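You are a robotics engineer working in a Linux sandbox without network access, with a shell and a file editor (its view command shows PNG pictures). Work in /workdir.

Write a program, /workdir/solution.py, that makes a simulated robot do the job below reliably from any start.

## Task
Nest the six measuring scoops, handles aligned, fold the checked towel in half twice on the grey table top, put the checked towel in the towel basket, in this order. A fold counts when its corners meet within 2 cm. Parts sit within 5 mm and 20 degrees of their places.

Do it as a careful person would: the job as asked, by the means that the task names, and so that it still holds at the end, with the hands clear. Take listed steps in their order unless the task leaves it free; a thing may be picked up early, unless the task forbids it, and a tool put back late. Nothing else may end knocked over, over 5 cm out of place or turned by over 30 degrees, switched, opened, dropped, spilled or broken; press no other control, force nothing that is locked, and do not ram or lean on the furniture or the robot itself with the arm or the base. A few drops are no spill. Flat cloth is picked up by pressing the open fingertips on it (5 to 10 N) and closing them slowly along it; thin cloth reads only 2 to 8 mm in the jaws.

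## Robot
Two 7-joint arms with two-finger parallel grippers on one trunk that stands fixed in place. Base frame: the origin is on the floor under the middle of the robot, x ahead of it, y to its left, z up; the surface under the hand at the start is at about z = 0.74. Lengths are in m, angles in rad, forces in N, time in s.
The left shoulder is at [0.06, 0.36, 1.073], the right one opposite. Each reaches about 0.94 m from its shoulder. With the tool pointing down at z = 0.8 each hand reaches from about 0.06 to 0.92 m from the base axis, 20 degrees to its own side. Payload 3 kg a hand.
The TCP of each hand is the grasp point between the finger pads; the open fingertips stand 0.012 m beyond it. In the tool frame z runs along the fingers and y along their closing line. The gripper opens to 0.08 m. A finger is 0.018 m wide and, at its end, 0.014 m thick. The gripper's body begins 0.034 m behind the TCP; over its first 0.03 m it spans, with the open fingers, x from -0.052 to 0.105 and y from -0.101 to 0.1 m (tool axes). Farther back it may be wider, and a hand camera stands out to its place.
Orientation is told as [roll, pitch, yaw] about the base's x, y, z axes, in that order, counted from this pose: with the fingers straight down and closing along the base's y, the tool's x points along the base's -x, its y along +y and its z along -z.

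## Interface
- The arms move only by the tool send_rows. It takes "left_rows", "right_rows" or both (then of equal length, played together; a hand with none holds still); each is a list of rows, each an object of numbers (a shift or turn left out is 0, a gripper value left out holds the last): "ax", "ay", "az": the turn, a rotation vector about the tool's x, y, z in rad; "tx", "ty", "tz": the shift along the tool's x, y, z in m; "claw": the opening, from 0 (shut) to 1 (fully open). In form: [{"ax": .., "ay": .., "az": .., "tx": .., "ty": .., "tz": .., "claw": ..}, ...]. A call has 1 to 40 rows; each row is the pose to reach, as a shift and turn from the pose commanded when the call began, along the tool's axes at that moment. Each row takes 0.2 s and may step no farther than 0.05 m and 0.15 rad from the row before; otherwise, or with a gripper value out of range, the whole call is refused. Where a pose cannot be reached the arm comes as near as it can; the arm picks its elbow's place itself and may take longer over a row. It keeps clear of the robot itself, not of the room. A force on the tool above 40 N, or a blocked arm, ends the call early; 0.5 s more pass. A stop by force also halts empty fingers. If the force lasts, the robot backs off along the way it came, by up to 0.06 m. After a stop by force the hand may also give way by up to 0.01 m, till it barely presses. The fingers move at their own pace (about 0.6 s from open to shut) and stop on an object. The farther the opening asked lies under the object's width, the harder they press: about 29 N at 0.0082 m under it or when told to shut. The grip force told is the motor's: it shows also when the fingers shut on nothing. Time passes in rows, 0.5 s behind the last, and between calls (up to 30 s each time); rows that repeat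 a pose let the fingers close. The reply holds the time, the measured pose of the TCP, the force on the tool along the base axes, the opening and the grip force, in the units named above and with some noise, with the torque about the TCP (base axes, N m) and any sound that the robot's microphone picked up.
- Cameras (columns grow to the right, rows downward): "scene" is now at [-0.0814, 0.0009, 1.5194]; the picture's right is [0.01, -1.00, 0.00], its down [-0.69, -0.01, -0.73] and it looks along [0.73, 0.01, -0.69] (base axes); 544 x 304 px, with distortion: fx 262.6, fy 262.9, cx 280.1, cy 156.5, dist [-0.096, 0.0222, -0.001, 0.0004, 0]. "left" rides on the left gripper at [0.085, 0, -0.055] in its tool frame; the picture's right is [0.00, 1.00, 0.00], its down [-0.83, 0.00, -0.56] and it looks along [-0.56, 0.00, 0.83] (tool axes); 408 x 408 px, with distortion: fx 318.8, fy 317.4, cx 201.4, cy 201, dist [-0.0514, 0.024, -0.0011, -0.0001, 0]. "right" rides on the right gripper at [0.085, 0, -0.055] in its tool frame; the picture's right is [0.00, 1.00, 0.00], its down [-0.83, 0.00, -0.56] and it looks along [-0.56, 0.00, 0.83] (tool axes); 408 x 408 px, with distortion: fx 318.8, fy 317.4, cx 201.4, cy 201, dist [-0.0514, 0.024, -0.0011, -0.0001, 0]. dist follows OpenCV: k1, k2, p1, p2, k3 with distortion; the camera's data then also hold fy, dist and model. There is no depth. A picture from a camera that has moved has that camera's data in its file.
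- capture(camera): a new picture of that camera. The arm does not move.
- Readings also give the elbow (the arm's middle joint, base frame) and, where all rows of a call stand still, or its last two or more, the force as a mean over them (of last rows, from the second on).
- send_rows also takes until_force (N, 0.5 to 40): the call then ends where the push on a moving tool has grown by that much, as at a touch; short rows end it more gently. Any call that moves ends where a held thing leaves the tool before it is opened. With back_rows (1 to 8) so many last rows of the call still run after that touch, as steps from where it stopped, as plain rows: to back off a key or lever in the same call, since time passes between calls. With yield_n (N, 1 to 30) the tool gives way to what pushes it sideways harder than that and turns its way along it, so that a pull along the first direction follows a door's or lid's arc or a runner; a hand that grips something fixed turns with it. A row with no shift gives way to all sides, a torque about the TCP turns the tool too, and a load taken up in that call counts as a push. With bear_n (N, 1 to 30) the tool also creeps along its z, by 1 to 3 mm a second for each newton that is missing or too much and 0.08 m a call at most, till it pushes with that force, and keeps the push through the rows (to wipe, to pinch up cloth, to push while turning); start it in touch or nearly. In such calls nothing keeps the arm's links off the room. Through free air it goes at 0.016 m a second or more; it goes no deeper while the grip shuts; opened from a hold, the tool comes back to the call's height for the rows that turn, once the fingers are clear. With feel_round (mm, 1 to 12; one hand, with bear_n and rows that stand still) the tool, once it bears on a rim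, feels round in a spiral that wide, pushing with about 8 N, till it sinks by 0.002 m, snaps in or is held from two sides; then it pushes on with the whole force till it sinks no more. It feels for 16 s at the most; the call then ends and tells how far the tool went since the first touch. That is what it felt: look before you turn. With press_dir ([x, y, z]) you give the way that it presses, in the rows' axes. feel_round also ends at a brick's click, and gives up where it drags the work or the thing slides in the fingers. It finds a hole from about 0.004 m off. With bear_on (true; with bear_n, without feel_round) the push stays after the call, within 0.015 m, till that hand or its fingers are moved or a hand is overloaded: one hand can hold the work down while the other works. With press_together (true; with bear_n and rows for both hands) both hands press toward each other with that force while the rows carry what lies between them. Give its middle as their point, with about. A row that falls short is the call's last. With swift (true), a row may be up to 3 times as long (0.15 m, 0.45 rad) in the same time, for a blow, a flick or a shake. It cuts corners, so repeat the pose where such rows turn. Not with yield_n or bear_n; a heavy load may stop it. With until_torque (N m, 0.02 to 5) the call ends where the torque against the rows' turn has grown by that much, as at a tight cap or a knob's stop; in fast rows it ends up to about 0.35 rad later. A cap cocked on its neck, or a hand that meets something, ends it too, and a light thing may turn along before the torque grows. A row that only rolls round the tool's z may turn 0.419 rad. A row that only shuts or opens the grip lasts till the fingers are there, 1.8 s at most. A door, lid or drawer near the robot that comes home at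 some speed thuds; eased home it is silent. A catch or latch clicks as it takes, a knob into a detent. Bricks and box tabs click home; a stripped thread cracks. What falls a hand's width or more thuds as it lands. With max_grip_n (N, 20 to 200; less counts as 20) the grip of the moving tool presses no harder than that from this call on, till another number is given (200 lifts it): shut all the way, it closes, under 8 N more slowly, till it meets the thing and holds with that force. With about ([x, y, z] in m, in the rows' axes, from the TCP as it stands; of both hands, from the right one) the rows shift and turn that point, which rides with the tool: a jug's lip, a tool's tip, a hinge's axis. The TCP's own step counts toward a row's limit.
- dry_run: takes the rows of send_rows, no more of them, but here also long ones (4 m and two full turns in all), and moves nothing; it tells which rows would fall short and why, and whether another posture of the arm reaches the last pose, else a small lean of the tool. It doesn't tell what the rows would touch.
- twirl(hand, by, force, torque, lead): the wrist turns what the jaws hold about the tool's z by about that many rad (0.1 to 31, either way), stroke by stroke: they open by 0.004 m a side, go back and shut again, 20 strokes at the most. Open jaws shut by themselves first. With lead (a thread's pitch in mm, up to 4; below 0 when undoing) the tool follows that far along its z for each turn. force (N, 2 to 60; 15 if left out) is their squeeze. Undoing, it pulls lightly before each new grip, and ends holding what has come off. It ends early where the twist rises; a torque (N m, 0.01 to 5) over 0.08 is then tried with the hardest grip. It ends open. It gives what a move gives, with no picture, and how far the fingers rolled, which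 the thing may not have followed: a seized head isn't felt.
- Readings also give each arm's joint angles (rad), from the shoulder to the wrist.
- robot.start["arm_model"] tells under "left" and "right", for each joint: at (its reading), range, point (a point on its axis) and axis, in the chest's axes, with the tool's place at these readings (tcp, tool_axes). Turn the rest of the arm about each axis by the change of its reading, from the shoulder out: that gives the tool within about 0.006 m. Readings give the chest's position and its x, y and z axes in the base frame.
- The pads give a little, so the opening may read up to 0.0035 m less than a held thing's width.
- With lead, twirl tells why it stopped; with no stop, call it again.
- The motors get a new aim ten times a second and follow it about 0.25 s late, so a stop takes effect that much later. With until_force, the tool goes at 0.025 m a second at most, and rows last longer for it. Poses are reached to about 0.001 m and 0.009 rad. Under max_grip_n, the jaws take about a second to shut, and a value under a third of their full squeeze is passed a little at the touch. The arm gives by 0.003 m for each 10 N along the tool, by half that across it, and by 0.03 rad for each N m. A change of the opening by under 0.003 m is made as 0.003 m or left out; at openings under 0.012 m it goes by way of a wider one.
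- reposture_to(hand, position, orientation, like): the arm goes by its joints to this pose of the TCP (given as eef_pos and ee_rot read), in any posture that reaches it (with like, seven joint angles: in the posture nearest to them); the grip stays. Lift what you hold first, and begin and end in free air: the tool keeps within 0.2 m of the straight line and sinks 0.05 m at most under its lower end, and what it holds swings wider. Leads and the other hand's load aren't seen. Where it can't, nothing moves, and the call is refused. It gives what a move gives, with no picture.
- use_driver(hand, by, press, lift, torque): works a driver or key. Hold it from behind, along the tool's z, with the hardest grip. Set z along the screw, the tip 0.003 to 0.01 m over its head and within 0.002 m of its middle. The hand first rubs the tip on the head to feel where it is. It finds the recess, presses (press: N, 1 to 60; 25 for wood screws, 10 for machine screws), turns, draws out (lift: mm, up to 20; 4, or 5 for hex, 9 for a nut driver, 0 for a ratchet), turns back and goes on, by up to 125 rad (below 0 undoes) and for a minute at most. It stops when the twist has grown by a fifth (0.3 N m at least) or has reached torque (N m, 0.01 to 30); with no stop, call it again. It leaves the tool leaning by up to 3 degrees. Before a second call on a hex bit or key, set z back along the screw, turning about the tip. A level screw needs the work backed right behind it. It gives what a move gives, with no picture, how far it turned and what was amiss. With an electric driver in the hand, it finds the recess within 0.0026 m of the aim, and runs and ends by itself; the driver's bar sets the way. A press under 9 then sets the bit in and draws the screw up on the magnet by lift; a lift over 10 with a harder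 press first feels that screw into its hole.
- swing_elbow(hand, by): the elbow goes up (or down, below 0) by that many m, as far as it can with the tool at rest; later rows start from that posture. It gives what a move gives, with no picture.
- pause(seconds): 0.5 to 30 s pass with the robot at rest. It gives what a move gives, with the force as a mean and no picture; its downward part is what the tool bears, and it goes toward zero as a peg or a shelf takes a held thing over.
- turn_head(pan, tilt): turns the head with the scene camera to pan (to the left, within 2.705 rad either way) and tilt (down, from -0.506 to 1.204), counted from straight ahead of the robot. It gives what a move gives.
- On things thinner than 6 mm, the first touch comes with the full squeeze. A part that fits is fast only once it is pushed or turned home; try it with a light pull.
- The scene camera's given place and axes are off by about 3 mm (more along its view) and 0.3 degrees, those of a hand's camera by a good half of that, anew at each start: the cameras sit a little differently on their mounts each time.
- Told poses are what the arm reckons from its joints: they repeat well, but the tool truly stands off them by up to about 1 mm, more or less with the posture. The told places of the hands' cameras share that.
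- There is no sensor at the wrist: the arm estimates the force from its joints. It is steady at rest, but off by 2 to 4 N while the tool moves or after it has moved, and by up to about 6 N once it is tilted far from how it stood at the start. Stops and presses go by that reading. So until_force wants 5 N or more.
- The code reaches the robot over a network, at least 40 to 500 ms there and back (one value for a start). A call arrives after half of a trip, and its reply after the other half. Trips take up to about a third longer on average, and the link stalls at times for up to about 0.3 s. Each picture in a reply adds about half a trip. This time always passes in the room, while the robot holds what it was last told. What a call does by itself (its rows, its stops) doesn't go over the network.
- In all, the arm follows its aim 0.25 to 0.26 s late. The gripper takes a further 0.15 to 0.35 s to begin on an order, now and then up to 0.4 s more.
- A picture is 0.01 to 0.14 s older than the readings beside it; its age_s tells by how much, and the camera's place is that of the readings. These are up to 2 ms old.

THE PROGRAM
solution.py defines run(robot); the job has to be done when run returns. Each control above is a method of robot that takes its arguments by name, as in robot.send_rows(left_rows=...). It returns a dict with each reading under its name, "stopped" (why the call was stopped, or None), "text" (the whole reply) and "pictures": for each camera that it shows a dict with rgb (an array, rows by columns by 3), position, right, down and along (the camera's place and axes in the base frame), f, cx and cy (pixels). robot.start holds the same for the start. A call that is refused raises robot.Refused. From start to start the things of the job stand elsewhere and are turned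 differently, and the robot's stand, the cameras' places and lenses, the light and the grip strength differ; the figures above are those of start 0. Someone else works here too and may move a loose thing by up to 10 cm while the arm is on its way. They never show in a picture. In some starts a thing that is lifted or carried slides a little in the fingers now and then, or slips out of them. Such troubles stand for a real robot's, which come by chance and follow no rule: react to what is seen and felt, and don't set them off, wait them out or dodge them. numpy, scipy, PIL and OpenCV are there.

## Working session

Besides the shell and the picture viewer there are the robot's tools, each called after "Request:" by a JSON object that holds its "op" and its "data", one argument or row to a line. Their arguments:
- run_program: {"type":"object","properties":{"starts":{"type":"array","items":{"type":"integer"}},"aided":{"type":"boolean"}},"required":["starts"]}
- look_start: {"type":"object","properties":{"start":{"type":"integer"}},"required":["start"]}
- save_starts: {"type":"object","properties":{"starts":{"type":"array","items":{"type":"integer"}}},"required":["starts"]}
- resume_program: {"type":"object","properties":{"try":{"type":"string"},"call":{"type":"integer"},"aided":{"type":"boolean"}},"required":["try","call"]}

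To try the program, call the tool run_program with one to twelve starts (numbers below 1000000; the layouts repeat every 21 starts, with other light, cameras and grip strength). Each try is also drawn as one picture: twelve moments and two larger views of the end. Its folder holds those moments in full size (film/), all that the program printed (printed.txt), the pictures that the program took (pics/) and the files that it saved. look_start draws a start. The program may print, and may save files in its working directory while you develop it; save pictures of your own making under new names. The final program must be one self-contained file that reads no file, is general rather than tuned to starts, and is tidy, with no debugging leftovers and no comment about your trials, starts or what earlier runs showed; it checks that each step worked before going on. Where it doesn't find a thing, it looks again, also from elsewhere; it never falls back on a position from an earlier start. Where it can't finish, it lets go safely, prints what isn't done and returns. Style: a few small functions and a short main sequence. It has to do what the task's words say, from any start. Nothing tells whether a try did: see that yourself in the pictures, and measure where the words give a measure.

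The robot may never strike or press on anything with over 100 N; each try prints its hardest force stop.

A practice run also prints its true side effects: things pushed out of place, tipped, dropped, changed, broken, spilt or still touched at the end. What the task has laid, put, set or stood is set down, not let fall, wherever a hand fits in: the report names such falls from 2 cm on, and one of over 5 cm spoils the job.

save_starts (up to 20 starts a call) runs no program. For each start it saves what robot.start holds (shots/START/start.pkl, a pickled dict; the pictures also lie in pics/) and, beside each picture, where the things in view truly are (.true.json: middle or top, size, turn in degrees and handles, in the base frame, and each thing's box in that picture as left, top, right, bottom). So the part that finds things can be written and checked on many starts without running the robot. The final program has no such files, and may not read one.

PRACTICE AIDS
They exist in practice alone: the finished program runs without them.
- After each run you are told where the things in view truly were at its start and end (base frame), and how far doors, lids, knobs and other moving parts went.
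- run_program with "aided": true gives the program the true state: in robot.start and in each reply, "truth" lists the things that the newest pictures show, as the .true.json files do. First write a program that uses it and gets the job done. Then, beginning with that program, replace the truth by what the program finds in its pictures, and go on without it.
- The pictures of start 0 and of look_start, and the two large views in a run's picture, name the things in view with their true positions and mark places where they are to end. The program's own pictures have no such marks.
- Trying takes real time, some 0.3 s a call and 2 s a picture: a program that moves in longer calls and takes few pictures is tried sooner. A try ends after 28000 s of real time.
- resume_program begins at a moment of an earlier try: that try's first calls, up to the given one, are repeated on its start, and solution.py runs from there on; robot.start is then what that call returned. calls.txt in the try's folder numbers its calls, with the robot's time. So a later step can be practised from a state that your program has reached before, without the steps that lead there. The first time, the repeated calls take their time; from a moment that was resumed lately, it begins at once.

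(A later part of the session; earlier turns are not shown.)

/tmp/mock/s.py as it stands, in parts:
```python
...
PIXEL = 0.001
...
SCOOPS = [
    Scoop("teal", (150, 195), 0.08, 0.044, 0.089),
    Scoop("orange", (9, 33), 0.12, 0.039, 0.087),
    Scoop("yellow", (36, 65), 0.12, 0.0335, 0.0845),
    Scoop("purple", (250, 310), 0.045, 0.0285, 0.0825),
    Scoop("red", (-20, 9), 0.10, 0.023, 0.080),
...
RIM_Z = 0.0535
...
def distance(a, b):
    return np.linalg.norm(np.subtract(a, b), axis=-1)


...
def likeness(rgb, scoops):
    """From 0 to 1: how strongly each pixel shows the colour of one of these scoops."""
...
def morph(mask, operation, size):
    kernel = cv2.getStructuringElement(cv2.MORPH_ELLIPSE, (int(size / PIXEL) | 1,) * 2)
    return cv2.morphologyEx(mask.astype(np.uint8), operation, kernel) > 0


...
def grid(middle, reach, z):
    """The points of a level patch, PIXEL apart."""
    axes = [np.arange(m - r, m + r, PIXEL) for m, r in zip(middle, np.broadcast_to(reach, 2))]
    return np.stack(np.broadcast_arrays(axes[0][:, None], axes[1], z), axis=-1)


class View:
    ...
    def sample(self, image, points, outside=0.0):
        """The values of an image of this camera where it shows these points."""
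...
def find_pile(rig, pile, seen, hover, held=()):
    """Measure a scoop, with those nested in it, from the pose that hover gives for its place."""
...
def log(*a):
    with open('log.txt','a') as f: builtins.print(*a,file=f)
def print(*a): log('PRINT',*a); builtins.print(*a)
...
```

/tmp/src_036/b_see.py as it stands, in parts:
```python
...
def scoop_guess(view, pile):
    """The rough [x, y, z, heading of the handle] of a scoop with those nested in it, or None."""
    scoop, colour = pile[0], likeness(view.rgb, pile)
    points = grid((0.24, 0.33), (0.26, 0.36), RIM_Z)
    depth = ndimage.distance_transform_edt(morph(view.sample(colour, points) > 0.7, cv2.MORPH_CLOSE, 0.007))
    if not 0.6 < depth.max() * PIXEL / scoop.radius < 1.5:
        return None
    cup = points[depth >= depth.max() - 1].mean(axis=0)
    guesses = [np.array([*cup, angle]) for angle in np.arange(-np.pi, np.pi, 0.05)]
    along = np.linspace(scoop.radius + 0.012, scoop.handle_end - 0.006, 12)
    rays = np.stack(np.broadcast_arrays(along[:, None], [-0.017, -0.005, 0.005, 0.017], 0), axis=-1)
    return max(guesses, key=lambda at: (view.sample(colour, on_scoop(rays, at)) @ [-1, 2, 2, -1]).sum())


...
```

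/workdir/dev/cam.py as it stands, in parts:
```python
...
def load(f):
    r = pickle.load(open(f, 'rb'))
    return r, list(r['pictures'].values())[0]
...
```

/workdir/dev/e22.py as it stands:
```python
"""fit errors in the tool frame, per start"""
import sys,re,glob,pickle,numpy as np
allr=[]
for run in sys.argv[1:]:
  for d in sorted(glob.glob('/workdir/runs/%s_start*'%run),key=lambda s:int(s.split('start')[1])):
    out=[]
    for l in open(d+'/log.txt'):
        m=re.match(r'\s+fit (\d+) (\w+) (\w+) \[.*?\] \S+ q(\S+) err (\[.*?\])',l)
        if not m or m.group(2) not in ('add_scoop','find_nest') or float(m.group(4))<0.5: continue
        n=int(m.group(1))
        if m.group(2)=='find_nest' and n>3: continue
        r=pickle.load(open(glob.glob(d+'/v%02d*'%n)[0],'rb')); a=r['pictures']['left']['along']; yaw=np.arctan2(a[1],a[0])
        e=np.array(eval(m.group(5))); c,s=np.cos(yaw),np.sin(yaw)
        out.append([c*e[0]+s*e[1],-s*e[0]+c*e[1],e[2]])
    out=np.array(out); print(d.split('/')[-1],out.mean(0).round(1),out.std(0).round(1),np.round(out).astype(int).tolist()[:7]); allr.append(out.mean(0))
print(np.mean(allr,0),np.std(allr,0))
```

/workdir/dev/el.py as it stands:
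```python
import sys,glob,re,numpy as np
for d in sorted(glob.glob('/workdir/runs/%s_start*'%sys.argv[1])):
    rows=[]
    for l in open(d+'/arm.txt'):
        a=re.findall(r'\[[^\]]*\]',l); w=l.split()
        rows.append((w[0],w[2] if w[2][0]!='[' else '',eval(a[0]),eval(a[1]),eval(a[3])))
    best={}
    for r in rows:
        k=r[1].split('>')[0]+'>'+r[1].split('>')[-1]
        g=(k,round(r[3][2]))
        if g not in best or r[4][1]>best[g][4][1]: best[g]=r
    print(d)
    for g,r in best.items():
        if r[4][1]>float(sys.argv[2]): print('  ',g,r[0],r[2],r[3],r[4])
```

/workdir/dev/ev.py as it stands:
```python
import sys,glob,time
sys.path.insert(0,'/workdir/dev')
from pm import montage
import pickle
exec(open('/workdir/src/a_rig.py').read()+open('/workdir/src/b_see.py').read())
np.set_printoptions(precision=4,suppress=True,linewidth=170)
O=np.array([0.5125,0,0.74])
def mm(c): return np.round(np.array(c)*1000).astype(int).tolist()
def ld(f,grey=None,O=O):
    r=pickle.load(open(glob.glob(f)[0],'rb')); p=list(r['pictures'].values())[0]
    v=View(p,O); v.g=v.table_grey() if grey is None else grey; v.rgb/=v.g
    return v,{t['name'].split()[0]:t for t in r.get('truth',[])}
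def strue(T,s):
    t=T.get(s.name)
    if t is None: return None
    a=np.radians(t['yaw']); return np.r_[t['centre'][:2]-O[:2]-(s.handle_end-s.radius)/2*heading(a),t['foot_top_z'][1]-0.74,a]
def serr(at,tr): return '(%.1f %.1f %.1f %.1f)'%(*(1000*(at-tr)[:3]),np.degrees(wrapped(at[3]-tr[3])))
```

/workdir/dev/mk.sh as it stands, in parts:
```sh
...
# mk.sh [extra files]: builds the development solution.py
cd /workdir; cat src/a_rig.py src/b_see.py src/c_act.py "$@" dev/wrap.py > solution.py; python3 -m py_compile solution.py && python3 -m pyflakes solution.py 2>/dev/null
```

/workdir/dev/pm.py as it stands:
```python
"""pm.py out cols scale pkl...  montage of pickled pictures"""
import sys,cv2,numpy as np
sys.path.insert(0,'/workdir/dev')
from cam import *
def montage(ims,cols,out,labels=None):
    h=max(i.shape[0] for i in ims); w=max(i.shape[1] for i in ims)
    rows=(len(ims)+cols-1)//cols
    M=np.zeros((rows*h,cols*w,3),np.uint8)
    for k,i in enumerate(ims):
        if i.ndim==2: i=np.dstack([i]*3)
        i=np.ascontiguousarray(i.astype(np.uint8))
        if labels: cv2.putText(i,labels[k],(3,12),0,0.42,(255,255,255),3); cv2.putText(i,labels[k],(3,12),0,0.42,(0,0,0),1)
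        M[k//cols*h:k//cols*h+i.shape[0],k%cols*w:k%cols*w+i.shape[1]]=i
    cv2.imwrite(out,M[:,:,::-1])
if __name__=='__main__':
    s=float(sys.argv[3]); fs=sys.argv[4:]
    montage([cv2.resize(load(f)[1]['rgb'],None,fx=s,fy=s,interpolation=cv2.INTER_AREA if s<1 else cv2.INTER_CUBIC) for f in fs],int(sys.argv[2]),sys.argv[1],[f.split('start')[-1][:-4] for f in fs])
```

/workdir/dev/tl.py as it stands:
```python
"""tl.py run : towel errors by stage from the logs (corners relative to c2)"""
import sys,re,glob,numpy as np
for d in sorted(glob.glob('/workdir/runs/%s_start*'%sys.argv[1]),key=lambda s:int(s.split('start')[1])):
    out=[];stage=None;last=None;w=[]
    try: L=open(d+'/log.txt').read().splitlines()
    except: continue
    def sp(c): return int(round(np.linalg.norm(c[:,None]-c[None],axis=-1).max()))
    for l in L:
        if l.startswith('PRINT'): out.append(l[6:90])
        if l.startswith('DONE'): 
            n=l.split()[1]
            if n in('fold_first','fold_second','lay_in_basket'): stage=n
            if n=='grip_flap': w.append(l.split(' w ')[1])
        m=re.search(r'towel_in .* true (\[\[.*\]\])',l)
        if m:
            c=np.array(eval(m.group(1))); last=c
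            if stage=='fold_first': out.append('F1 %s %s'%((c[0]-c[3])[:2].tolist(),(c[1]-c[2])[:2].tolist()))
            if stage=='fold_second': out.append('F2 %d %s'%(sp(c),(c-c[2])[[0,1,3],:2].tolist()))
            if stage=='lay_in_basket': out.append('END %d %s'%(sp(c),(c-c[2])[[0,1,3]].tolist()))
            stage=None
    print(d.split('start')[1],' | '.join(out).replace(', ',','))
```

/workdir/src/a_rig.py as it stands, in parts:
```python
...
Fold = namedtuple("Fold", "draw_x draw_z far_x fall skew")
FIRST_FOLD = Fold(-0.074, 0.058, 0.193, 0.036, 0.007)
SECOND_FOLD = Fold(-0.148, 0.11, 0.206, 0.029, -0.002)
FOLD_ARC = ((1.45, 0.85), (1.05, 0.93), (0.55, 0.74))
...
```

```bash
cd /workdir && python3 dev/tl.py 038; for s in 2 9 6 12 13 14 15 16 17 18 19 20; do echo -n "$s: "; grep NESTED runs/038_start$s/log.txt | tail -1; head -4 runs/038_start$s/log.txt | tail -3| cut -c1-100; done; head -12 runs/038_start2/log.txt; ls runs/038_start2 | head -20; python3 dev/e22.py 038; python3 dev/el.py 038 0.385 | grep -v "^/" | head
```

```text
2 Not done: nesting the scoops (the teal scoop is nowhere to be seen upright). | F1 [4,6] [-5,12] | F2 14 [[-5,-5],[-7,2],[-13,-2]] | END 12 [[2,6,-4],[6,-1,-1],[9,6,-5]]
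6 F1 [-4,4] [-12,7] | F2 13 [[6,1],[0,11],[2,-1]] | END 16 [[-10,-1,-4],[-1,-12,-2],[-6,3,-4]]
9 Trying to nest the purple scoop: it is not in the jaws. | F1 [-4,8] [-7,11] | F2 11 [[0,5],[-8,3],[-10,1]] | END 11 [[-7,-4,-3],[4,-4,-2],[1,2,-4]]
12 F1 [0,5] [-7,9] | F2 13 [[-6,-4],[-4,4],[-12,-3]] | END 13 [[2,4,-3],[3,-5,-2],[7,7,-4]]
13 Trying to nest the red scoop: it is not in the jaws. | F1 [-2,7] [-4,13] | F2 15 [[-5,2],[-8,1],[-14,-1]] | END 12 [[-1,1,-3],[8,-1,-2],[8,8,-5]]
14 F1 [0,5] [-7,9] | F2 14 [[-7,2],[-3,6],[-13,4]] | END 11 [[4,-2,-3],[2,-7,-1],[10,-1,-4]]
15 F1 [0,5] [-4,11] | F2 10 [[-2,0],[-5,2],[-9,0]] | END 8 [[-2,1,-3],[4,-2,-1],[4,5,-4]]
16 F1 [-2,6] [-8,10] | F2 12 [[-4,2],[-4,5],[-11,1]] | END 8 [[0,-4,-3],[2,-7,-1],[4,0,-4]]
17 F1 [6,0] [-17,3] | F2 19 [[-5,-3],[1,15],[-5,3]] | END 18 [[-1,1,-2],[-1,-17,-1],[-1,-1,-4]]
18 F1 [-8,9] [-8,12] | F2 14 [[-2,6],[-7,4],[-13,-2]] | END 11 [[-2,-5,-3],[6,-4,-1],[7,2,-4]]
19 F1 [6,4] [-3,10] | F2 8 [[0,-3],[-6,1],[-6,2]] | END 10 [[-3,4,-3],[6,-1,-2],[1,1,-5]]
20 Not done: nesting the scoops (the teal scoop is nowhere to be seen upright). | F1 [2,3] [-12,5] | F2 14 [[2,-5],[0,9],[0,-1]] | END 15 [[-2,3,-4],[-1,-11,-2],[-1,4,-5]]
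2: PRINT Not done: nesting the scoops (the teal scoop is nowhere to be seen upright).
  flat 8 t=39 towel_in [[104, 93], [114, -328], [427, -332], [423, 89]] [319, 421, 313, 421] true [[
  flat 9 t=43 basket_in [[73, -367], [73, -612], [346, -613], [347, -368]] [274, 245, 273, 245] 
9:   NESTED fan 5 [(0, 1, 4, -2), (-1, 0, 8, -2), (1, 0, 11, 1), (-1, 1, 15, 3), (-1, 0, 19, 7)]
    fit 3 find_nest teal [114, 317, 57] 90 q0.79 err [3, 4, 3] -0 tilt 0
    fit 4 find_nest teal [111, 311, 58] 90 q0.80 err [0, -1, 4] -0 tilt 0
calib [2.8109 1.3546 0.0002]
6:   NESTED fan 5 [(0, 1, 4, 0), (0, 1, 8, 0), (1, -1, 11, 0), (-1, -1, 15, 1), (-1, -1, 19, -5)]
    fit 3 find_nest teal [115, 316, 58] 90 q0.80 err [1, 4, 4] -0 tilt 0
    fit 4 find_nest teal [113, 309, 57] 90 q0.74 err [0, -3, 3] -0 tilt 0
calib [ 3.6723  0.9642 -0.011 ]
12:   NESTED fan 5 [(0, 1, 4, 0), (0, 0, 8, 2), (1, -1, 11, -5), (1, 0, 15, -5), (-1, -2, 19, -5)]
    fit 3 find_nest teal [110, 212, 53] 90 q0.81 err [0, -1, -1] -0 tilt 0
    fit 4 find_nest teal [108, 211, 52] 90 q0.75 err [-1, -1, -2] -0 tilt 0
calib [ 0.1273  0.565  -0.0006]
13:   NESTED fan 5 [(1, -1, 4, 0), (0, -1, 8, 1), (1, -2, 11, -1), (1, 0, 15, 11), (1, -2, 19, 4)]
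    fit 5 find_nest teal [111, 264, 53] 90 q0.72 err [0, 1, -1] -0 tilt 0
    fit 6 find_nest teal [111, 265, 54] 90 q0.80 err [0, 1, 0] 0 tilt 0
calib [-0.2178  0.036   0.0009]
14:   NESTED fan 5 [(0, 1, 4, 0), (3, 0, 8, -2), (1, -1, 11, 0), (0, 0, 15, 7), (0, -1, 19, -6)]
    fit 3 find_nest teal [113, 264, 54] 90 q0.75 err [0, 2, 0] 0 tilt 0
    fit 4 find_nest teal [114, 261, 55] 90 q0.78 err [2, -1, 1] 0 tilt 0
calib [ 1.4673 -0.5895  0.0047]
15:   NESTED fan 5 [(0, 1, 4, 0), (0, 0, 8, 0), (1, 1, 11, 0), (1, 1, 15, 6), (0, 0, 19, 4)]
    fit 5 find_nest teal [113, 265, 54] 90 q0.73 err [0, 2, 0] -0 tilt 0
    fit 6 find_nest teal [114, 263, 55] 90 q0.80 err [1, -1, 1] -0 tilt 0
calib [ 1.2316 -0.3834  0.0049]
16:   NESTED fan 5 [(-1, 3, 4, 0), (0, 0, 8, 1), (1, -2, 11, 0), (0, 0, 15, 1), (0, -1, 19, 0)]
    fit 3 find_nest teal [114, 264, 55] 90 q0.81 err [2, 1, 1] -0 tilt 0
    fit 4 find_nest teal [113, 263, 56] 90 q0.76 err [1, 0, 2] -0 tilt 0
calib [0.5832 0.5537 0.0018]
17:   NESTED fan 5 [(0, -1, 4, 0), (0, 0, 8, 1), (1, -3, 11, 0), (1, -1, 15, -1), (0, -2, 19, -3)]
    fit 3 find_nest teal [109, 361, 53] 90 q0.78 err [1, -2, -1] -0 tilt 0
    fit 4 find_nest teal [107, 363, 54] 90 q0.77 err [-2, 0, 0] -0 tilt 0
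calib [-0.8356  1.1872 -0.0084]
18:   NESTED fan 5 [(0, 2, 4, 1), (1, 2, 8, 1), (1, 1, 11, -1), (-1, 1, 15, 0), (-1, 1, 19, 4)]
    fit 3 find_nest teal [115, 264, 55] 90 q0.74 err [2, 1, 1] 0 tilt 0
    fit 4 find_nest teal [112, 261, 56] 90 q0.78 err [-1, -1, 2] -0 tilt 0
calib [1.1563 1.619  0.0079]
19:   NESTED fan 5 [(1, 2, 4, -1), (0, 0, 8, 2), (1, -1, 11, 1), (0, 0, 15, 7), (1, 0, 19, 1)]
    fit 5 find_nest teal [107, 264, 56] 90 q0.73 err [-3, 2, 2] -0 tilt 0
    fit 6 find_nest teal [113, 259, 57] 90 q0.81 err [2, -3, 3] -0 tilt 0
calib [ 2.4881 -2.8716  0.0017]
20: PRINT Not done: nesting the scoops (the teal scoop is nowhere to be seen upright).
  flat 9 t=42 towel_in [[62, 222], [89, -197], [404, -188], [381, 232]] [319, 420, 315, 420] true [[
  flat 10 t=45 basket_in [[73, -219], [74, -464], [348, -464], [348, -219]] [275, 245, 274, 245] 
edge 0.5171000000000001
PRINT Not done: nesting the scoops (the teal scoop is nowhere to be seen upright).
  flat 8 t=39 towel_in [[104, 93], [114, -328], [427, -332], [423, 89]] [319, 421, 313, 421] true [[104, 95, 1], [114, -328, 1], [430, -331, 1], [420, 92, 2]] top 0.743
  flat 9 t=43 basket_in [[73, -367], [73, -612], [346, -613], [347, -368]] [274, 245, 273, 245] 
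  flat 10 t=71 towel_in [[-11, 109], [-12, -310], [300, -324], [307, 97]] [318, 419, 312, 421] true [[-12, 111, -2], [-15, -309, -2], [300, -323, 1], [304, 101, 2]] top 0.743
  corner 11 left [-17, 108] expected [-11, 109] [[-12, 111, -2], [-15, -309, -2], [300, -323, 1], [304, 101, 2]]
  corner 12 right [-18, -307] expected [-12, -310] [[-12, 111, -2], [-15, -309, -2], [300, -323, 1], [304, 101, 2]]
  widths [0.0021, 0.0021]
DONE grip_flap call 41 t=91  w 0.0019 0.0019
  widths [0.0019, 0.0019]
  widths [0.0019, 0.0019]
  corner 13 left [180, 92] expected [193, 98] [[113, 95, 78], [112, -320, 83], [209, -327, 1], [182, 95, 2]]
arm.txt
calls.txt
film
film.png
log.txt
pics
printed.txt
solution.py
v01_r_survey.pkl
v02_l_find_pile.pkl
v03_l_find_pile.pkl
v04_l_find_pile.pkl
v05_l_find_pile.pkl
v06_l_find_pile.pkl
v07_r_survey.pkl
v08_r_survey.pkl
v09_r_survey.pkl
v10_r_survey.pkl
v11_l_see_corner.pkl
v12_r_see_corner.pkl
038_start2 nan nan []
038_start6 [-0.1  0.5  3.8] [2.  0.4 1.1] [[-4, 1, 4], [1, 0, 4], [0, 0, 5], [1, 1, 3], [-1, 0, 5], [2, 1, 2]]
038_start9 [-0.4  1.8  3.4] [1.7 0.6 0.7] [[-4, 3, 3], [2, 1, 4], [1, 2, 4], [0, 2, 3], [0, 2, 2], [-1, 2, 4], [-2, 1, 4]]
038_start12 [ 0.8 -0.5 -0.3] [1.5 0.4 0.5] [[1, 0, -1], [-1, -1, 0], [-1, -1, 0], [3, 0, -1], [1, 0, 0], [2, 0, 0]]
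038_start13 [-1.1  0.6  0.2] [1.1 0.4 0.7] [[0, 1, 0], [0, 1, 1], [-1, 1, -1], [-3, 0, 1], [-2, 0, 0], [-1, 0, 0]]
038_start14 [0.1 0.5 1.2] [1.2 0.5 0.9] [[-2, 0, 0], [1, 0, 2], [0, 0, 2], [1, 1, 1], [-1, 1, 2], [1, 1, 0]]
038_start15 [-0.4  0.5  1.8] [0.8 0.5 0.7] [[0, 1, 2], [0, 0, 2], [0, 1, 1], [-2, 0, 3], [0, 0, 1]]
038_start16 [0.1 0.8 2. ] [0.8 0.7 0.8] [[-1, 2, 1], [1, 0, 2], [0, 0, 3], [1, 1, 1], [-1, 1, 3], [0, 1, 2]]
038_start17 [ 0.1 -0.4 -0.2] [1.4 0.7 0.9] [[2, 1, -1], [-1, -1, 0], [-2, -1, 1], [1, 0, -1], [0, -1, 1], [1, 0, -1]]
038_start18 [-0.2  0.2  2.3] [0.9 0.9 0.7] [[-1, 2, 1], [0, -1, 3], [-1, 0, 3], [1, 0, 2], [-1, 0, 3], [1, 0, 2]]
038_start19 [-0.4 -0.4  3.2] [1.2 0.5 0.7] [[-1, -1, 3], [-2, -1, 4], [1, 0, 2], [-1, 0, 4], [1, 0, 3]]
038_start20 nan nan []
   ('nest_scoops>find_pile', -2) 60 [0.753, 0.382, 0.875] [0.05, 0.0, -1.5] [0.32, 0.39, 1.27]
   ('nest_scoops>raise_elbow', -2) 61 [0.753, 0.382, 0.875] [0.05, 0.0, -1.5] [0.32, 0.39, 1.27]
   ('nest_scoops>add_scoop', -2) 82 [0.656, 0.393, 0.818] [0.05, 0.0, -1.58] [0.29, 0.4, 1.3]
   ('nest_scoops>lower', -2) 83 [0.656, 0.393, 0.818] [0.05, 0.0, -1.58] [0.29, 0.4, 1.3]
   ('nest_scoops>raise_elbow', -1) 80 [0.651, 0.387, 0.877] [0.05, 0.0, -1.49] [0.25, 0.39, 1.33]
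   ('nest_scoops>find_pile', -2) 55 [0.754, 0.381, 0.875] [0.05, -0.0, -1.5] [0.32, 0.4, 1.27]
   ('nest_scoops>raise_elbow', -1) 75 [0.651, 0.385, 0.875] [0.05, -0.01, -1.49] [0.25, 0.41, 1.33]
   ('nest_scoops>add_scoop', -2) 77 [0.658, 0.392, 0.819] [0.05, 0.0, -1.58] [0.29, 0.42, 1.3]
   ('nest_scoops>lower', -2) 79 [0.657, 0.392, 0.79] [0.06, -0.0, -1.57] [0.3, 0.43, 1.29]
   ('nest_scoops>find_pile', -1) 74 [0.651, 0.385, 0.875] [0.05, -0.01, -1.49] [0.25, 0.41, 1.33]/workdir/dev/e22.py:15: RuntimeWarning: Mean of empty slice.
  out=np.array(out); print(d.split('/')[-1],out.mean(0).round(1),out.std(0).round(1),np.round(out).astype(int).tolist()[:7]); allr.append(out.mean(0))
numpy/_core/_methods.py:144: RuntimeWarning: invalid value encountered in scalar divide
  ret = ret.dtype.type(ret / rcount)
numpy/_core/_methods.py:222: RuntimeWarning: Degrees of freedom <= 0 for slice
  ret = _var(a, axis=axis, dtype=dtype, out=out, ddof=ddof,
numpy/_core/_methods.py:180: RuntimeWarning: invalid value encountered in divide
  arrmean = um.true_divide(arrmean, div, out=arrmean,
numpy/_core/_methods.py:214: RuntimeWarning: invalid value encountered in scalar divide
  ret = ret.dtype.type(ret / rcount)
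Traceback (most recent call last):
  File "/workdir/dev/e22.py", line 16, in <module>
    print(np.mean(allr,0),np.std(allr,0))
          ~~~~~~~^^^^^^^^
ValueError: setting an array element with a sequence. The requested array has an inhomogeneous shape after 1 dimensions. The detected shape was (12,) + inhomogeneous part.
```

```bash
cd /workdir && python3 dev/pm.py /tmp/m.png 4 0.8 runs/038_start2/v0[2-5]* runs/038_start20/v0[2-5]* runs/038_start6/v0[2-5]*
```

```text
(no output)
```

View /tmp/m.png

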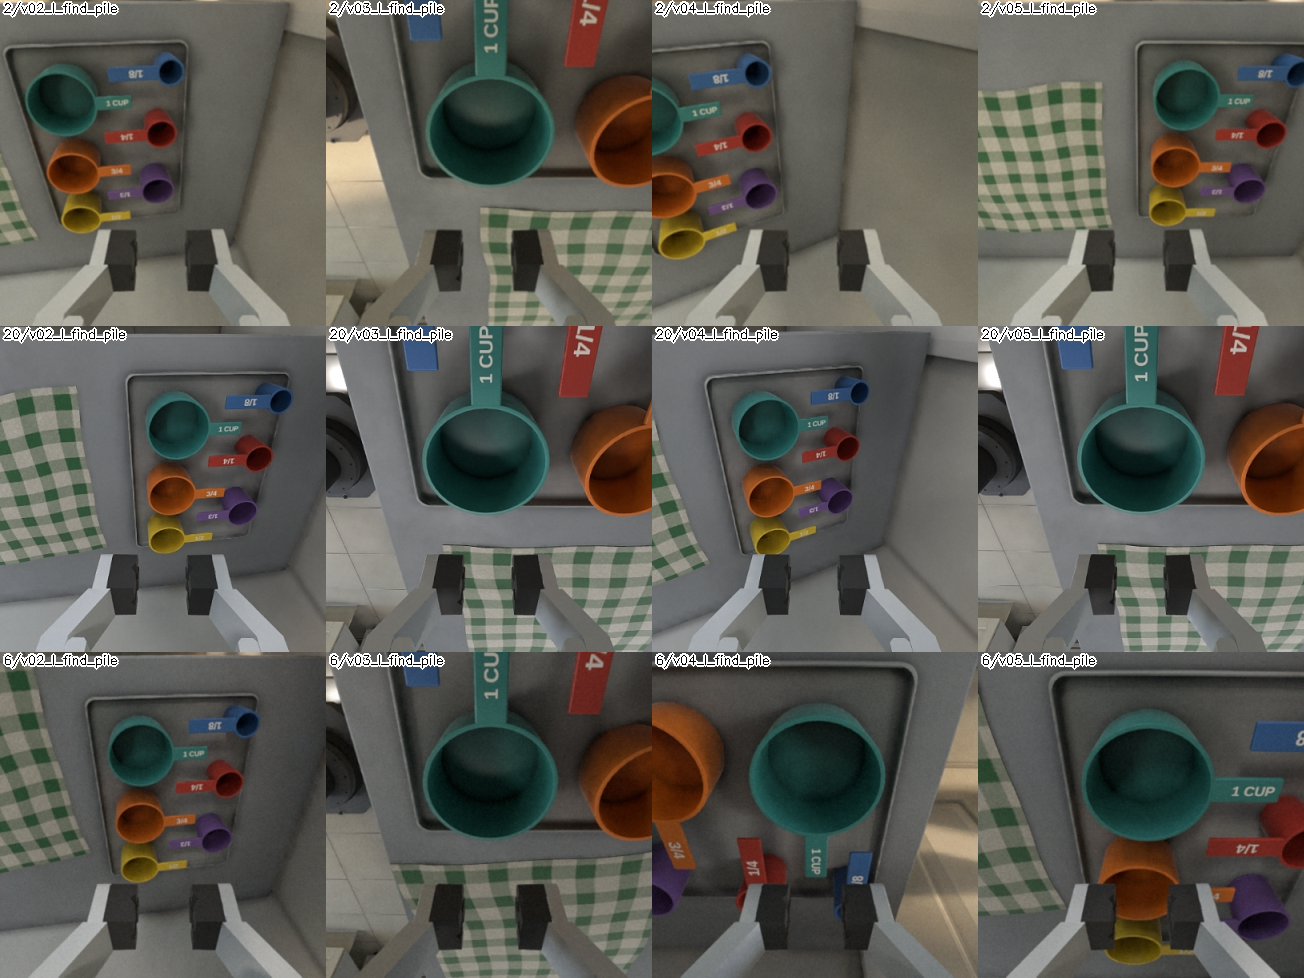

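```bash
cd /workdir && cat > dev/e23.py <<'EOF'
exec(open('/workdir/dev/ev.py').read())
import collections
def guess(view, pile, mode):
    scoop, colour = pile[0], likeness(view.rgb, pile)
    points = grid((0.24, 0.33), (0.26, 0.36), RIM_Z)
    m = morph(view.sample(colour, points) > 0.7, cv2.MORPH_CLOSE, 0.007)
    out=[]
    for mm_ in (m, ndimage.binary_fill_holes(m)):
        depth = ndimage.distance_transform_edt(mm_)
        out.append((depth.max()*PIXEL/scoop.radius, points[depth >= depth.max() - 1].mean(axis=0)))
    return out
import re
res=collections.defaultdict(list)
for run in sys.argv[1:]:
  for d in sorted(glob.glob('/workdir/runs/%s_*'%run)):
    who={}
    for l in open(d+'/log.txt'):
        w=l.split()
        if w[0]=='fit' and int(w[1]) not in who: who[int(w[1])]=(w[2],w[3])
    for f in sorted(glob.glob(d+'/v*find_pile.pkl')):
        n=int(f.split('/v')[-1][:2]); r=pickle.load(open(f,'rb'))
        if 'insert' in r['where'] or 'is_nested' in r['where'] or 'align' in r['where']: continue
        v,T=ld(f,r['grey'].get('left'))
        high=v.place[2]>0.3
        names=[s.name for s in SCOOPS] if high else [who.get(n,('','teal'))[1]]
        for s in SCOOPS:
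            if s.name not in names or s.name not in T: continue
            tr=strue(T,s); g=guess(v,[s],0)
            row=[g[0][0],distance(g[0][1][:2],tr[:2])*1000,g[1][0],distance(g[1][1][:2],tr[:2])*1000]
            res[(high,s.name)].append(row)
            if max(row[1],row[3])>10 or not(0.7<row[0]<1.4 and 0.7<row[2]<1.4): print(f[14:],s.name,np.round(row,2))
for k,v in sorted(res.items()):
    v=np.array(v); print(k,len(v),v.min(0).round(2),np.median(v,0).round(2),v.max(0).round(2))
EOF
python3 dev/e23.py 032 036 038
```

```text
032_start62/v01_l_find_pile.pkl purple [ 1.01 15.72  1.01 15.72]
032_start62/v01_l_find_pile.pkl red [ 1.05 11.65  1.05 11.65]
032_start69/v01_l_find_pile.pkl yellow [ 0.96 15.29  0.96 15.29]
032_start69/v01_l_find_pile.pkl purple [ 1.02 12.13  1.02 12.13]
032_start69/v01_l_find_pile.pkl red [ 1.03 10.7   1.03 10.7 ]
032_start70/v01_l_find_pile.pkl purple [ 1.   13.89  1.   13.89]
032_start70/v01_l_find_pile.pkl red [ 1.02 14.31  1.02 14.31]
032_start71/v01_l_find_pile.pkl purple [ 1.02 10.41  1.02 10.41]
032_start72/v01_l_find_pile.pkl purple [ 1.02 10.99  1.02 10.99]
032_start72/v01_l_find_pile.pkl red [ 1.05 10.54  1.05 10.54]
036_start1/v02_l_find_pile.pkl yellow [ 0.97 20.92  0.97 20.92]
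036_start1/v02_l_find_pile.pkl purple [ 1.01 10.56  1.01 10.56]
036_start11/v02_l_find_pile.pkl yellow [ 1.07 10.5   1.07 10.5 ]
036_start5/v02_l_find_pile.pkl yellow [ 0.94 20.7   0.94 20.7 ]
036_start7/v02_l_find_pile.pkl purple [ 1.03 13.52  1.03 13.52]
036_start7/v02_l_find_pile.pkl red [ 1.05 12.01  1.05 12.01]
036_start8/v02_l_find_pile.pkl purple [ 1.02 15.08  1.02 15.08]
036_start8/v02_l_find_pile.pkl red [ 1.03 15.14  1.03 15.14]
038_start12/v03_l_find_pile.pkl teal [ 0.64 15.08  0.98  0.08]
038_start13/v03_l_find_pile.pkl teal [ 0.61 14.08  0.97  1.93]
038_start13/v05_l_find_pile.pkl teal [ 0.61 14.09  0.97  2.36]
038_start13/v19_l_find_pile.pkl red [ 0.74 37.83  0.74 37.83]
038_start13/v20_l_find_pile.pkl teal [ 0.14 45.69  0.14 45.69]
038_start13/v20_l_find_pile.pkl orange [ 0.11 36.36  0.11 36.36]
038_start13/v20_l_find_pile.pkl yellow [ 0.11 28.76  0.11 28.76]
038_start14/v03_l_find_pile.pkl teal [ 0.61 14.22  0.98  2.27]
038_start15/v02_l_find_pile.pkl yellow [ 0.99 10.37  0.99 10.37]
038_start15/v03_l_find_pile.pkl teal [ 0.59 15.32  0.98  1.82]
038_start15/v05_l_find_pile.pkl teal [ 0.6  15.08  0.98  1.98]
038_start16/v03_l_find_pile.pkl teal [ 0.64 15.11  1.    1.85]
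038_start17/v02_l_find_pile.pkl purple [ 1.01 11.35  1.01 11.35]
038_start17/v02_l_find_pile.pkl red [ 1.03 10.7   1.03 10.7 ]
038_start17/v03_l_find_pile.pkl teal [ 0.63 17.11  0.98  1.32]
038_start18/v03_l_find_pile.pkl teal [ 0.6  16.05  0.98  2.79]
038_start19/v03_l_find_pile.pkl teal [ 0.59 15.64  0.99  3.56]
038_start19/v04_l_find_pile.pkl purple [ 1.04 10.45  1.04 10.45]
038_start19/v04_l_find_pile.pkl red [ 1.05 10.97  1.05 10.97]
038_start19/v05_l_find_pile.pkl teal [ 0.61 15.16  0.99  3.39]
038_start2/v03_l_find_pile.pkl teal [ 0.59 14.63  0.97  2.08]
038_start2/v04_l_find_pile.pkl teal [ 0.4  30.22  0.4  30.22]
038_start2/v04_l_find_pile.pkl orange [ 0.74 13.23  0.74 13.23]
038_start2/v05_l_find_pile.pkl purple [ 1.   14.64  1.   14.64]
038_start2/v05_l_find_pile.pkl red [ 1.03 12.52  1.03 12.52]
038_start2/v05_l_find_pile.pkl blue [ 0.94 24.53  0.94 24.53]
038_start2/v06_l_find_pile.pkl teal [ 0.59 15.    0.97  1.58]
038_start20/v03_l_find_pile.pkl teal [ 0.59 15.76  0.96  2.98]
038_start20/v04_l_find_pile.pkl yellow [ 0.98 10.48  0.98 10.48]
038_start20/v04_l_find_pile.pkl purple [ 1.01 11.35  1.01 11.35]
038_start20/v05_l_find_pile.pkl teal [ 0.59 15.51  0.96  2.98]
038_start20/v06_l_find_pile.pkl teal [ 0.73 31.24  0.73 31.24]
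038_start20/v06_l_find_pile.pkl purple [ 0.35 75.01  0.38 70.11]
038_start20/v06_l_find_pile.pkl red [  0.04 177.61   0.04 177.61]
038_start20/v06_l_find_pile.pkl blue [  0.   238.06   0.   238.06]
038_start20/v07_l_find_pile.pkl teal [ 0.59 18.41  0.96  2.69]
038_start6/v03_l_find_pile.pkl teal [ 0.65 14.06  1.01  2.87]
038_start9/v03_l_find_pile.pkl teal [ 0.62 13.79  1.    4.04]
(np.False_, 'blue') 39 [0.97 0.32 0.97 0.32] [1.  2.7 1.  2.7] [1.04 5.17 1.04 5.17]
(np.False_, 'orange') 34 [0.97 0.29 0.97 0.29] [1.   1.95 1.   1.95] [1.03 5.39 1.03 5.39]
(np.False_, 'purple') 38 [0.96 0.61 0.96 0.61] [0.99 2.43 0.99 2.43] [1.01 4.87 1.01 4.87]
(np.False_, 'red') 36 [0.74 0.23 0.74 0.23] [1.   2.73 1.   2.73] [ 1.03 37.83  1.03 37.83]
(np.False_, 'teal') 62 [0.59 0.54 0.96 0.08] [0.98 2.32 0.99 1.91] [ 1.02 18.41  1.02  4.35]
(np.False_, 'yellow') 38 [0.97 0.26 0.97 0.26] [1.   2.34 1.   2.34] [1.03 5.43 1.03 5.43]
(np.True_, 'blue') 44 [0.   2.52 0.   2.52] [1.03 5.34 1.03 5.4 ] [  1.06 238.06   1.06 238.06]
(np.True_, 'orange') 44 [0.11 0.3  0.11 0.3 ] [1.02 3.63 1.02 3.63] [ 1.03 36.36  1.03 36.36]
(np.True_, 'purple') 44 [0.35 3.24 0.38 3.24] [1.02 7.06 1.02 7.06] [ 1.05 75.01  1.05 70.11]
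(np.True_, 'red') 44 [0.04 2.9  0.04 2.9 ] [1.05 6.56 1.05 6.56] [  1.08 177.61   1.08 177.61]
(np.True_, 'teal') 44 [0.14 0.23 0.14 0.23] [0.99 2.39 0.99 2.39] [ 1.   45.69  1.   45.69]
(np.True_, 'yellow') 44 [0.11 1.93 0.11 1.93] [1.04 6.29 1.04 6.29] [ 1.07 28.76  1.07 28.76]
```

```bash
cd /workdir && grep -h "PRINT" runs/0[23]*/log.txt | sed 's/the [a-z]* scoop/the X scoop/' | cut -c1-110 | sort | uniq -c | sort -rn | head -30; grep -l "slipped\|left the tool\|leaves" runs/*/log.txt runs/*/printed.txt; grep -h "STOP" runs/*/log.txt | sed 's/.*hand): //' | cut -c1-50 | sort | uniq -c; python3 - <<'EOF'
import glob,re,numpy as np
for d in sorted(glob.glob('/workdir/runs/038_*')):
    best=(0,)
    yt=None
    for l in open(d+'/log.txt'):
        m=re.search(r'basket_in \[\[\d+, (-?\d+)\]',l)
        if m: yt=round((int(m.group(1))+258)/1000,2); break
    for l in open(d+'/arm.txt'):
        v=re.findall(r'\[([^\]]*)\]',l); e=eval(v[3])
        if e[1]>best[0]: best=(e[1],e,v[0],l.split()[2])
    print(d[-7:],yt,round(best[0]-yt,2),best[1:])
EOF
```

```text
      7 PRINT Trying to nest the X scoop: the fingers met something.
      5 PRINT Trying to nest the X scoop: it does not go in.
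      4 PRINT not done: the towel will not lie at the table's edge
      4 PRINT not done: the left hand cannot reach its place
      3 PRINT setback: the left hand cannot reach its place
      3 PRINT setback: the fingers met something
      3 PRINT setback: the X scoop is not in sight
      3 PRINT not done: the towel's corner is not in sight
      3 PRINT Trying to nest the X scoop: it is not in the jaws.
      3 PRINT Trying to nest the X scoop: it has slipped.
      2 PRINT setback: stopped in row 4 (left hand): the held thing left the tool; the commanded pose is now the measu
      2 PRINT setback stopped in row 25 (left hand): the arm was blocked; the commanded pose is now the measured one
      2 PRINT not done could not nest the X scoop
      2 PRINT Trying to nest the X scoop: stopped in row 4 (right hand): the force on the tool passed its limit at 40 
      2 PRINT Not done: nesting the scoops (the X scoop is nowhere to be seen upright).
      1 PRINT setback: the towel's corner is not where it was
      1 PRINT setback: the scoop has slipped
      1 PRINT setback: the scoop has been moved
      1 PRINT setback: the right hand cannot reach its place
      1 PRINT setback: stopped in row 5 (left hand): the held thing left the tool; the commanded pose is now the measu
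      1 PRINT setback: stopped in row 18 (left hand): the arm was blocked (forearm on something outside); the commande
      1 PRINT setback: stopped in row 11 (left hand): the held thing left the tool; the commanded pose is now the meas
      1 PRINT setback: stopped in row 1 (left hand): the arm was blocked (forearm on something outside); the commanded
      1 PRINT setback: a scoop does not sit in the nest
      1 PRINT not done: the towel is not in the left hand
      1 PRINT not done: the right hand cannot reach its place
      1 PRINT not done: the fingers met something
      1 PRINT not done: the X scoop is not in sight
      1 PRINT not done: stopped in row 1 (left hand): the arm was blocked (forearm on something outside); the commande
      1 PRINT not done the X scoop is nowhere to be seen upright
runs/025_start24/log.txt
runs/026_start41/log.txt
runs/029_start44/log.txt
runs/029_start47/log.txt
runs/029_start49/log.txt
runs/029_start52/log.txt
runs/031_start62/log.txt
runs/031_start64/log.txt
runs/007_start0/printed.txt
runs/013_start0/printed.txt
runs/026_start41/printed.txt
runs/029_start44/printed.txt
runs/029_start47/printed.txt
runs/029_start49/printed.txt
runs/029_start52/printed.txt
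runs/031_start62/printed.txt
runs/031_start64/printed.txt
      1 the arm was blocked (arm near the other arm); the 
     10 the arm was blocked (forearm on something outside)
      1 the arm was blocked (upper arm on something outsid
      5 the arm was blocked; the commanded pose is now the
     64 the force on the tool changed by as much as was as
     12 the force on the tool passed its limit at 40 N (th
      1 the force on the tool passed its limit at 41 N (th
      1 the force on the tool passed its limit at 42 N (th
      1 the force on the tool passed its limit at 45 N (th
      5 the held thing left the tool; the commanded pose i
start12 -0.11 0.49 ((0.32, 0.38, 1.27), '0.752, 0.33, 0.874', 'nest_scoops>add_scoop>find_pile')
start13 -0.06 0.46 ((0.29, 0.4, 1.3), '0.656, 0.393, 0.818', 'nest_scoops>add_scoop')
start14 -0.06 0.49 ((0.3, 0.43, 1.29), '0.657, 0.392, 0.79', 'nest_scoops>add_scoop>lower')
start15 -0.06 0.48 ((0.29, 0.42, 1.3), '0.656, 0.392, 0.818', 'nest_scoops>add_scoop')
start16 -0.06 0.47 ((0.34, 0.41, 1.24), '0.76, 0.384, 0.819', 'nest_scoops>add_scoop')
start17 0.04 0.41 ((0.33, 0.45, 1.23), '0.759, 0.485, 0.82', 'nest_scoops>add_scoop')
start18 -0.06 0.47 ((0.29, 0.41, 1.3), '0.655, 0.391, 0.818', 'nest_scoops>add_scoop')
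start19 -0.06 0.48 ((0.28, 0.42, 1.3), '0.656, 0.391, 0.819', 'nest_scoops>add_scoop')
_start2 -0.11 0.49 ((0.37, 0.38, 1.18), '0.655, 0.04, 0.922', 'fold_second>fold_over>withdraw')
start20 0.04 0.34 ((0.24, 0.38, 1.35), '0.628, 0.363, 0.891', 'nest_scoops>calibrate><genexpr>>find_nest>find_pile')
_start6 -0.01 0.44 ((0.34, 0.43, 1.22), '0.759, 0.434, 0.791', 'nest_scoops>add_scoop>lower')
_start9 -0.01 0.44 ((0.33, 0.43, 1.24), '0.761, 0.436, 0.819', 'nest_scoops>add_scoop')
```

```bash
cd /workdir && for d in 025_start24 026_start41 029_start44 029_start47 029_start49 029_start52 031_start62 031_start64; do echo "=== $d"; grep -B3 -A4 "slipped\|left the tool" runs/$d/log.txt | cut -c1-190 | head -16; done
```

```text
=== 025_start24
STOP send_rows stopped in row 4 (left hand): the held thing left the tool; the commanded pose is now the measured one
1 w 0.0175 held [109, -2] 0.0 z 0.8065 [0.4, 1.5, 3.8] put [109, -2] 0.0 0.769
2 w 0.0173 held [0, -2] 0.0 z 0.807 [-0.7, 0.9, 0.0] put [-1, 1] 0.0 0.773
3 w 0.0173 held [-1, 4] 0.0 z 0.8116 [-1.2, 1.2, 3.3] put [0, 4] 0.0 0.777
4 w 0.0173 held [-1, 2] 0.0 z 0.8141 [-0.3, 2.7, 1.5] put [-1, 3] 0.0 0.781
=== 026_start41
    fit 11 find_nest orange [112, 365, 56] 95 q0.59 err [2, 1, -2] 4 tilt 0
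    fit 12 find_scoop purple [268, 485, 48] -90 q0.71 err [-2, 0, -5] 0 tilt 0
    fit 13 pick_scoop purple [268, 484, 49] -90 q0.71 err [-2, -1, -4] 0 tilt 0
  STOP 42 nest_scoops>add>add_scoop>lower_into stopped in row 11 (left hand): the held thing left the tool; the commanded pose is now the
PRINT setback: stopped in row 11 (left hand): the held thing left the tool; the commanded pose is now the measured one
    fit 14 find_scoop yellow [113, 366, 60] 89 q0.82 err [2, 0, -2] 0 tilt 0
    fit 14 find_nest teal [112, 365, 50] 101 q0.53 err [2, 1, -4] 7 tilt 0
    fit 14 find_nest orange [112, 365, 56] 91 q0.69 err [2, 1, -2] -0 tilt 0
    fit 15 find_scoop purple [297, 449, 49] 45 q0.19 err [-2, 2, -17] 28 tilt 88
=== 029_start44
    fit 7 find_nest teal [111, 215, 56] 94 q0.59 err [0, 1, 2] -0 tilt 0
    fit 8 find_scoop yellow [322, 201, 59] 90 q0.67 err [1, 1, 5] 0 tilt 0
    fit 9 pick_scoop yellow [322, 200, 57] 90 q0.73 err [1, -1, 3] 0 tilt 0
  STOP 28 nest_scoops>add>add_scoop>lower_into stopped in row 4 (left hand): the held thing left the tool; the commanded pose is now the 
PRINT setback: stopped in row 4 (left hand): the held thing left the tool; the commanded pose is now the measured one
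    fit 10 find_scoop orange [112, 216, 62] 92 q0.73 err [0, -1, 4] -0 tilt 0
    fit 10 find_nest teal [111, 216, 56] 100 q0.48 err [0, 1, 2] 6 tilt 0
    fit 11 find_scoop yellow [321, 213, 59] 92 q0.69 err [1, 1, 5] 1 tilt 0
    fit 12 pick_scoop yellow [321, 212, 57] 91 q0.73 err [1, 0, 3] 0 tilt 0
=== 029_start47
    fit 11 find_scoop yellow [329, 278, 55] 89 q0.68 err [-3, -1, 1] -0 tilt 0
    fit 12 find_scoop yellow [330, 279, 55] 89 q0.67 err [-2, 0, 1] -0 tilt 0
    fit 13 pick_scoop yellow [329, 279, 53] 90 q0.70 err [-3, 0, -1] 1 tilt 0
  STOP 38 nest_scoops>add>add_scoop>lower_into stopped in row 4 (left hand): the held thing left the tool; the commanded pose is now the 
PRINT setback: stopped in row 4 (left hand): the held thing left the tool; the commanded pose is now the measured one
    fit 14 find_scoop orange [108, 263, 58] 90 q0.74 err [-2, 1, 0] -0 tilt 0
    fit 14 find_nest teal [107, 263, 52] 92 q0.51 err [-2, 1, -2] 2 tilt 0
    fit 15 find_scoop yellow [329, 293, 55] 94 q0.66 err [-2, 0, 1] -0 tilt 0
    fit 16 pick_scoop yellow [329, 294, 53] 95 q0.72 err [-2, 0, -1] 1 tilt 0
=== 029_start49
    fit 8 find_scoop yellow [324, 352, 55] 91 q0.70 err [2, 1, 1] 1 tilt 0
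    fit 9 pick_scoop yellow [324, 352, 54] 90 q0.74 err [2, 1, 0] 0 tilt 0
    fit 10 lower_into yellow [114, 377, 113] 87 q0.20 err [-2, -14, -16] -6 tilt 55
PRINT setback: the scoop has slipped
    fit 11 find_scoop orange [51, 358, 57] 95 q0.66 err [3, 0, -1] -1 tilt 0
    fit 12 find_scoop orange [50, 359, 58] 96 q0.77 err [1, 1, 0] -0 tilt 0
    fit 12 find_nest teal [50, 359, 52] 101 q0.52 err [2, 1, -2] 5 tilt 0
    fit 15 find_scoop yellow [124, 428, 57] 80 q0.76 err [2, -1, -2] 0 tilt 3
=== 029_start52
    fit 15 find_nest yellow [112, 214, 65] 92 q0.59 err [0, -1, 3] 2 tilt 0
    fit 16 find_scoop red [162, 341, 59] -90 q0.75 err [-2, 1, 6] -0 tilt 0
    fit 17 pick_scoop red [162, 344, 56] -90 q0.67 err [-2, 3, 3] 0 tilt 0
  STOP 56 nest_scoops>add>add_scoop>lower_into stopped in row 5 (left hand): the held thing left the tool; the commanded pose is now the 
PRINT setback: stopped in row 5 (left hand): the held thing left the tool; the commanded pose is now the measured one
    fit 18 find_scoop purple [113, 216, 66] 88 q0.79 err [1, -2, 1] -1 tilt 0
    fit 18 find_nest teal [114, 213, 55] 87 q0.45 err [1, -1, 1] 0 tilt 0
    fit 18 find_nest orange [112, 213, 61] 92 q0.63 err [2, -2, 3] 1 tilt 0
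    fit 18 find_nest yellow [112, 214, 65] 90 q0.69 err [1, -1, 3] 0 tilt 0
=== 031_start62
    fit 20 insert teal [113, 366, 53] 93 q0.46 err [0, 4, -1] 3 tilt 0
    fit 20 insert red [121, 369, 131] 85 q0.16 err [9, 3, 10] 6 tilt 0
  STOP 89 nest_scoops>add_scoop>lower stopped in row 16 (left hand): the force on the tool changed by as much as was asked; the 
PRINT Trying to nest the red scoop: it has slipped.
    fit 21 find_nest teal [113, 359, 53] 94 q0.52 err [0, -3, -1] 4 tilt 0
    fit 21 find_nest teal [113, 359, 53] 94 q0.53 err [0, -3, -1] 4 tilt 0
    fit 21 is_nested red [113, 361, 74] 90 q0.01 err [-53, -127, 21] -169 tilt 0
  NESTED False 4 [(1, 0, 4, 2), (-1, 0, 8, 2), (-3, 0, 11, 1), (53, 125, -1, -191)]
=== 031_start64
    fit 13 insert teal [115, 206, 55] 89 q0.49 err [3, -1, 1] -1 tilt 0
    fit 13 insert red [117, 206, 129] 88 q0.39 err [2, -1, 1] 8 tilt 0
  STOP 64 nest_scoops>add_scoop>lower stopped in row 17 (left hand): the force on the tool changed by as much as was asked; the 
PRINT Trying to nest the red scoop: it has slipped.
    fit 14 find_nest teal [111, 205, 55] 88 q0.59 err [-1, -2, 1] -2 tilt 0
    fit 14 find_nest teal [111, 205, 55] 88 q0.59 err [-1, -2, 1] -2 tilt 0
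    fit 14 is_nested red [104, 209, 82] 90 q0.00 err [-58, -128, 29] -170 tilt 0
  NESTED False 4 [(0, -1, 4, 0), (1, 2, 8, 1), (0, 3, 11, -2), (50, 130, -1, -190)]
--
    fit 15 add_scoop red [161, 333, 57] -100 q0.79 err [-2, -4, 4] -0 tilt 0
    fit 16 insert teal [112, 203, 50] 89 q0.56 err [1, -4, -4] -3 tilt 0
    fit 16 insert red [113, 205, 130] 90 q0.39 err [3, -1, 1] 11 tilt 1
PRINT Trying to nest the red scoop: it has slipped.
    fit 17 find_nest teal [110, 206, 55] 88 q0.59 err [-1, -2, 1] -4 tilt 0
    fit 17 find_nest teal [110, 206, 55] 68 q0.50 err [-1, -2, 1] -24 tilt 0
    fit 17 is_nested red [103, 214, 60] 91 q0.01 err [-56, -119, 7] -158 tilt 0
```

```bash
cd /workdir && python3 - <<'EOF'
a=open('src/a_rig.py').read(); b=open('src/b_see.py').read()
a=a.replace("Fold(-0.074, 0.058, 0.193, 0.036, 0.007)","Fold(-0.074, 0.058, 0.193, 0.033, 0.003)").replace("0.206, 0.029, -0.002","0.206, 0.03, -0.002")
b=b.replace("""    depth = ndimage.distance_transform_edt(morph(view.sample(colour, points) > 0.7, cv2.MORPH_CLOSE, 0.007))
""","""    patch = morph(view.sample(colour, points) > 0.7, cv2.MORPH_CLOSE, 0.007)
    depth = ndimage.distance_transform_edt(ndimage.binary_fill_holes(patch))
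""")
open('src/a_rig.py','w').write(a); open('src/b_see.py','w').write(b)
EOF
dev/mk.sh; python3 dev/mock.py
```

```text
ok 178 calls 361.2000000000001 s
```

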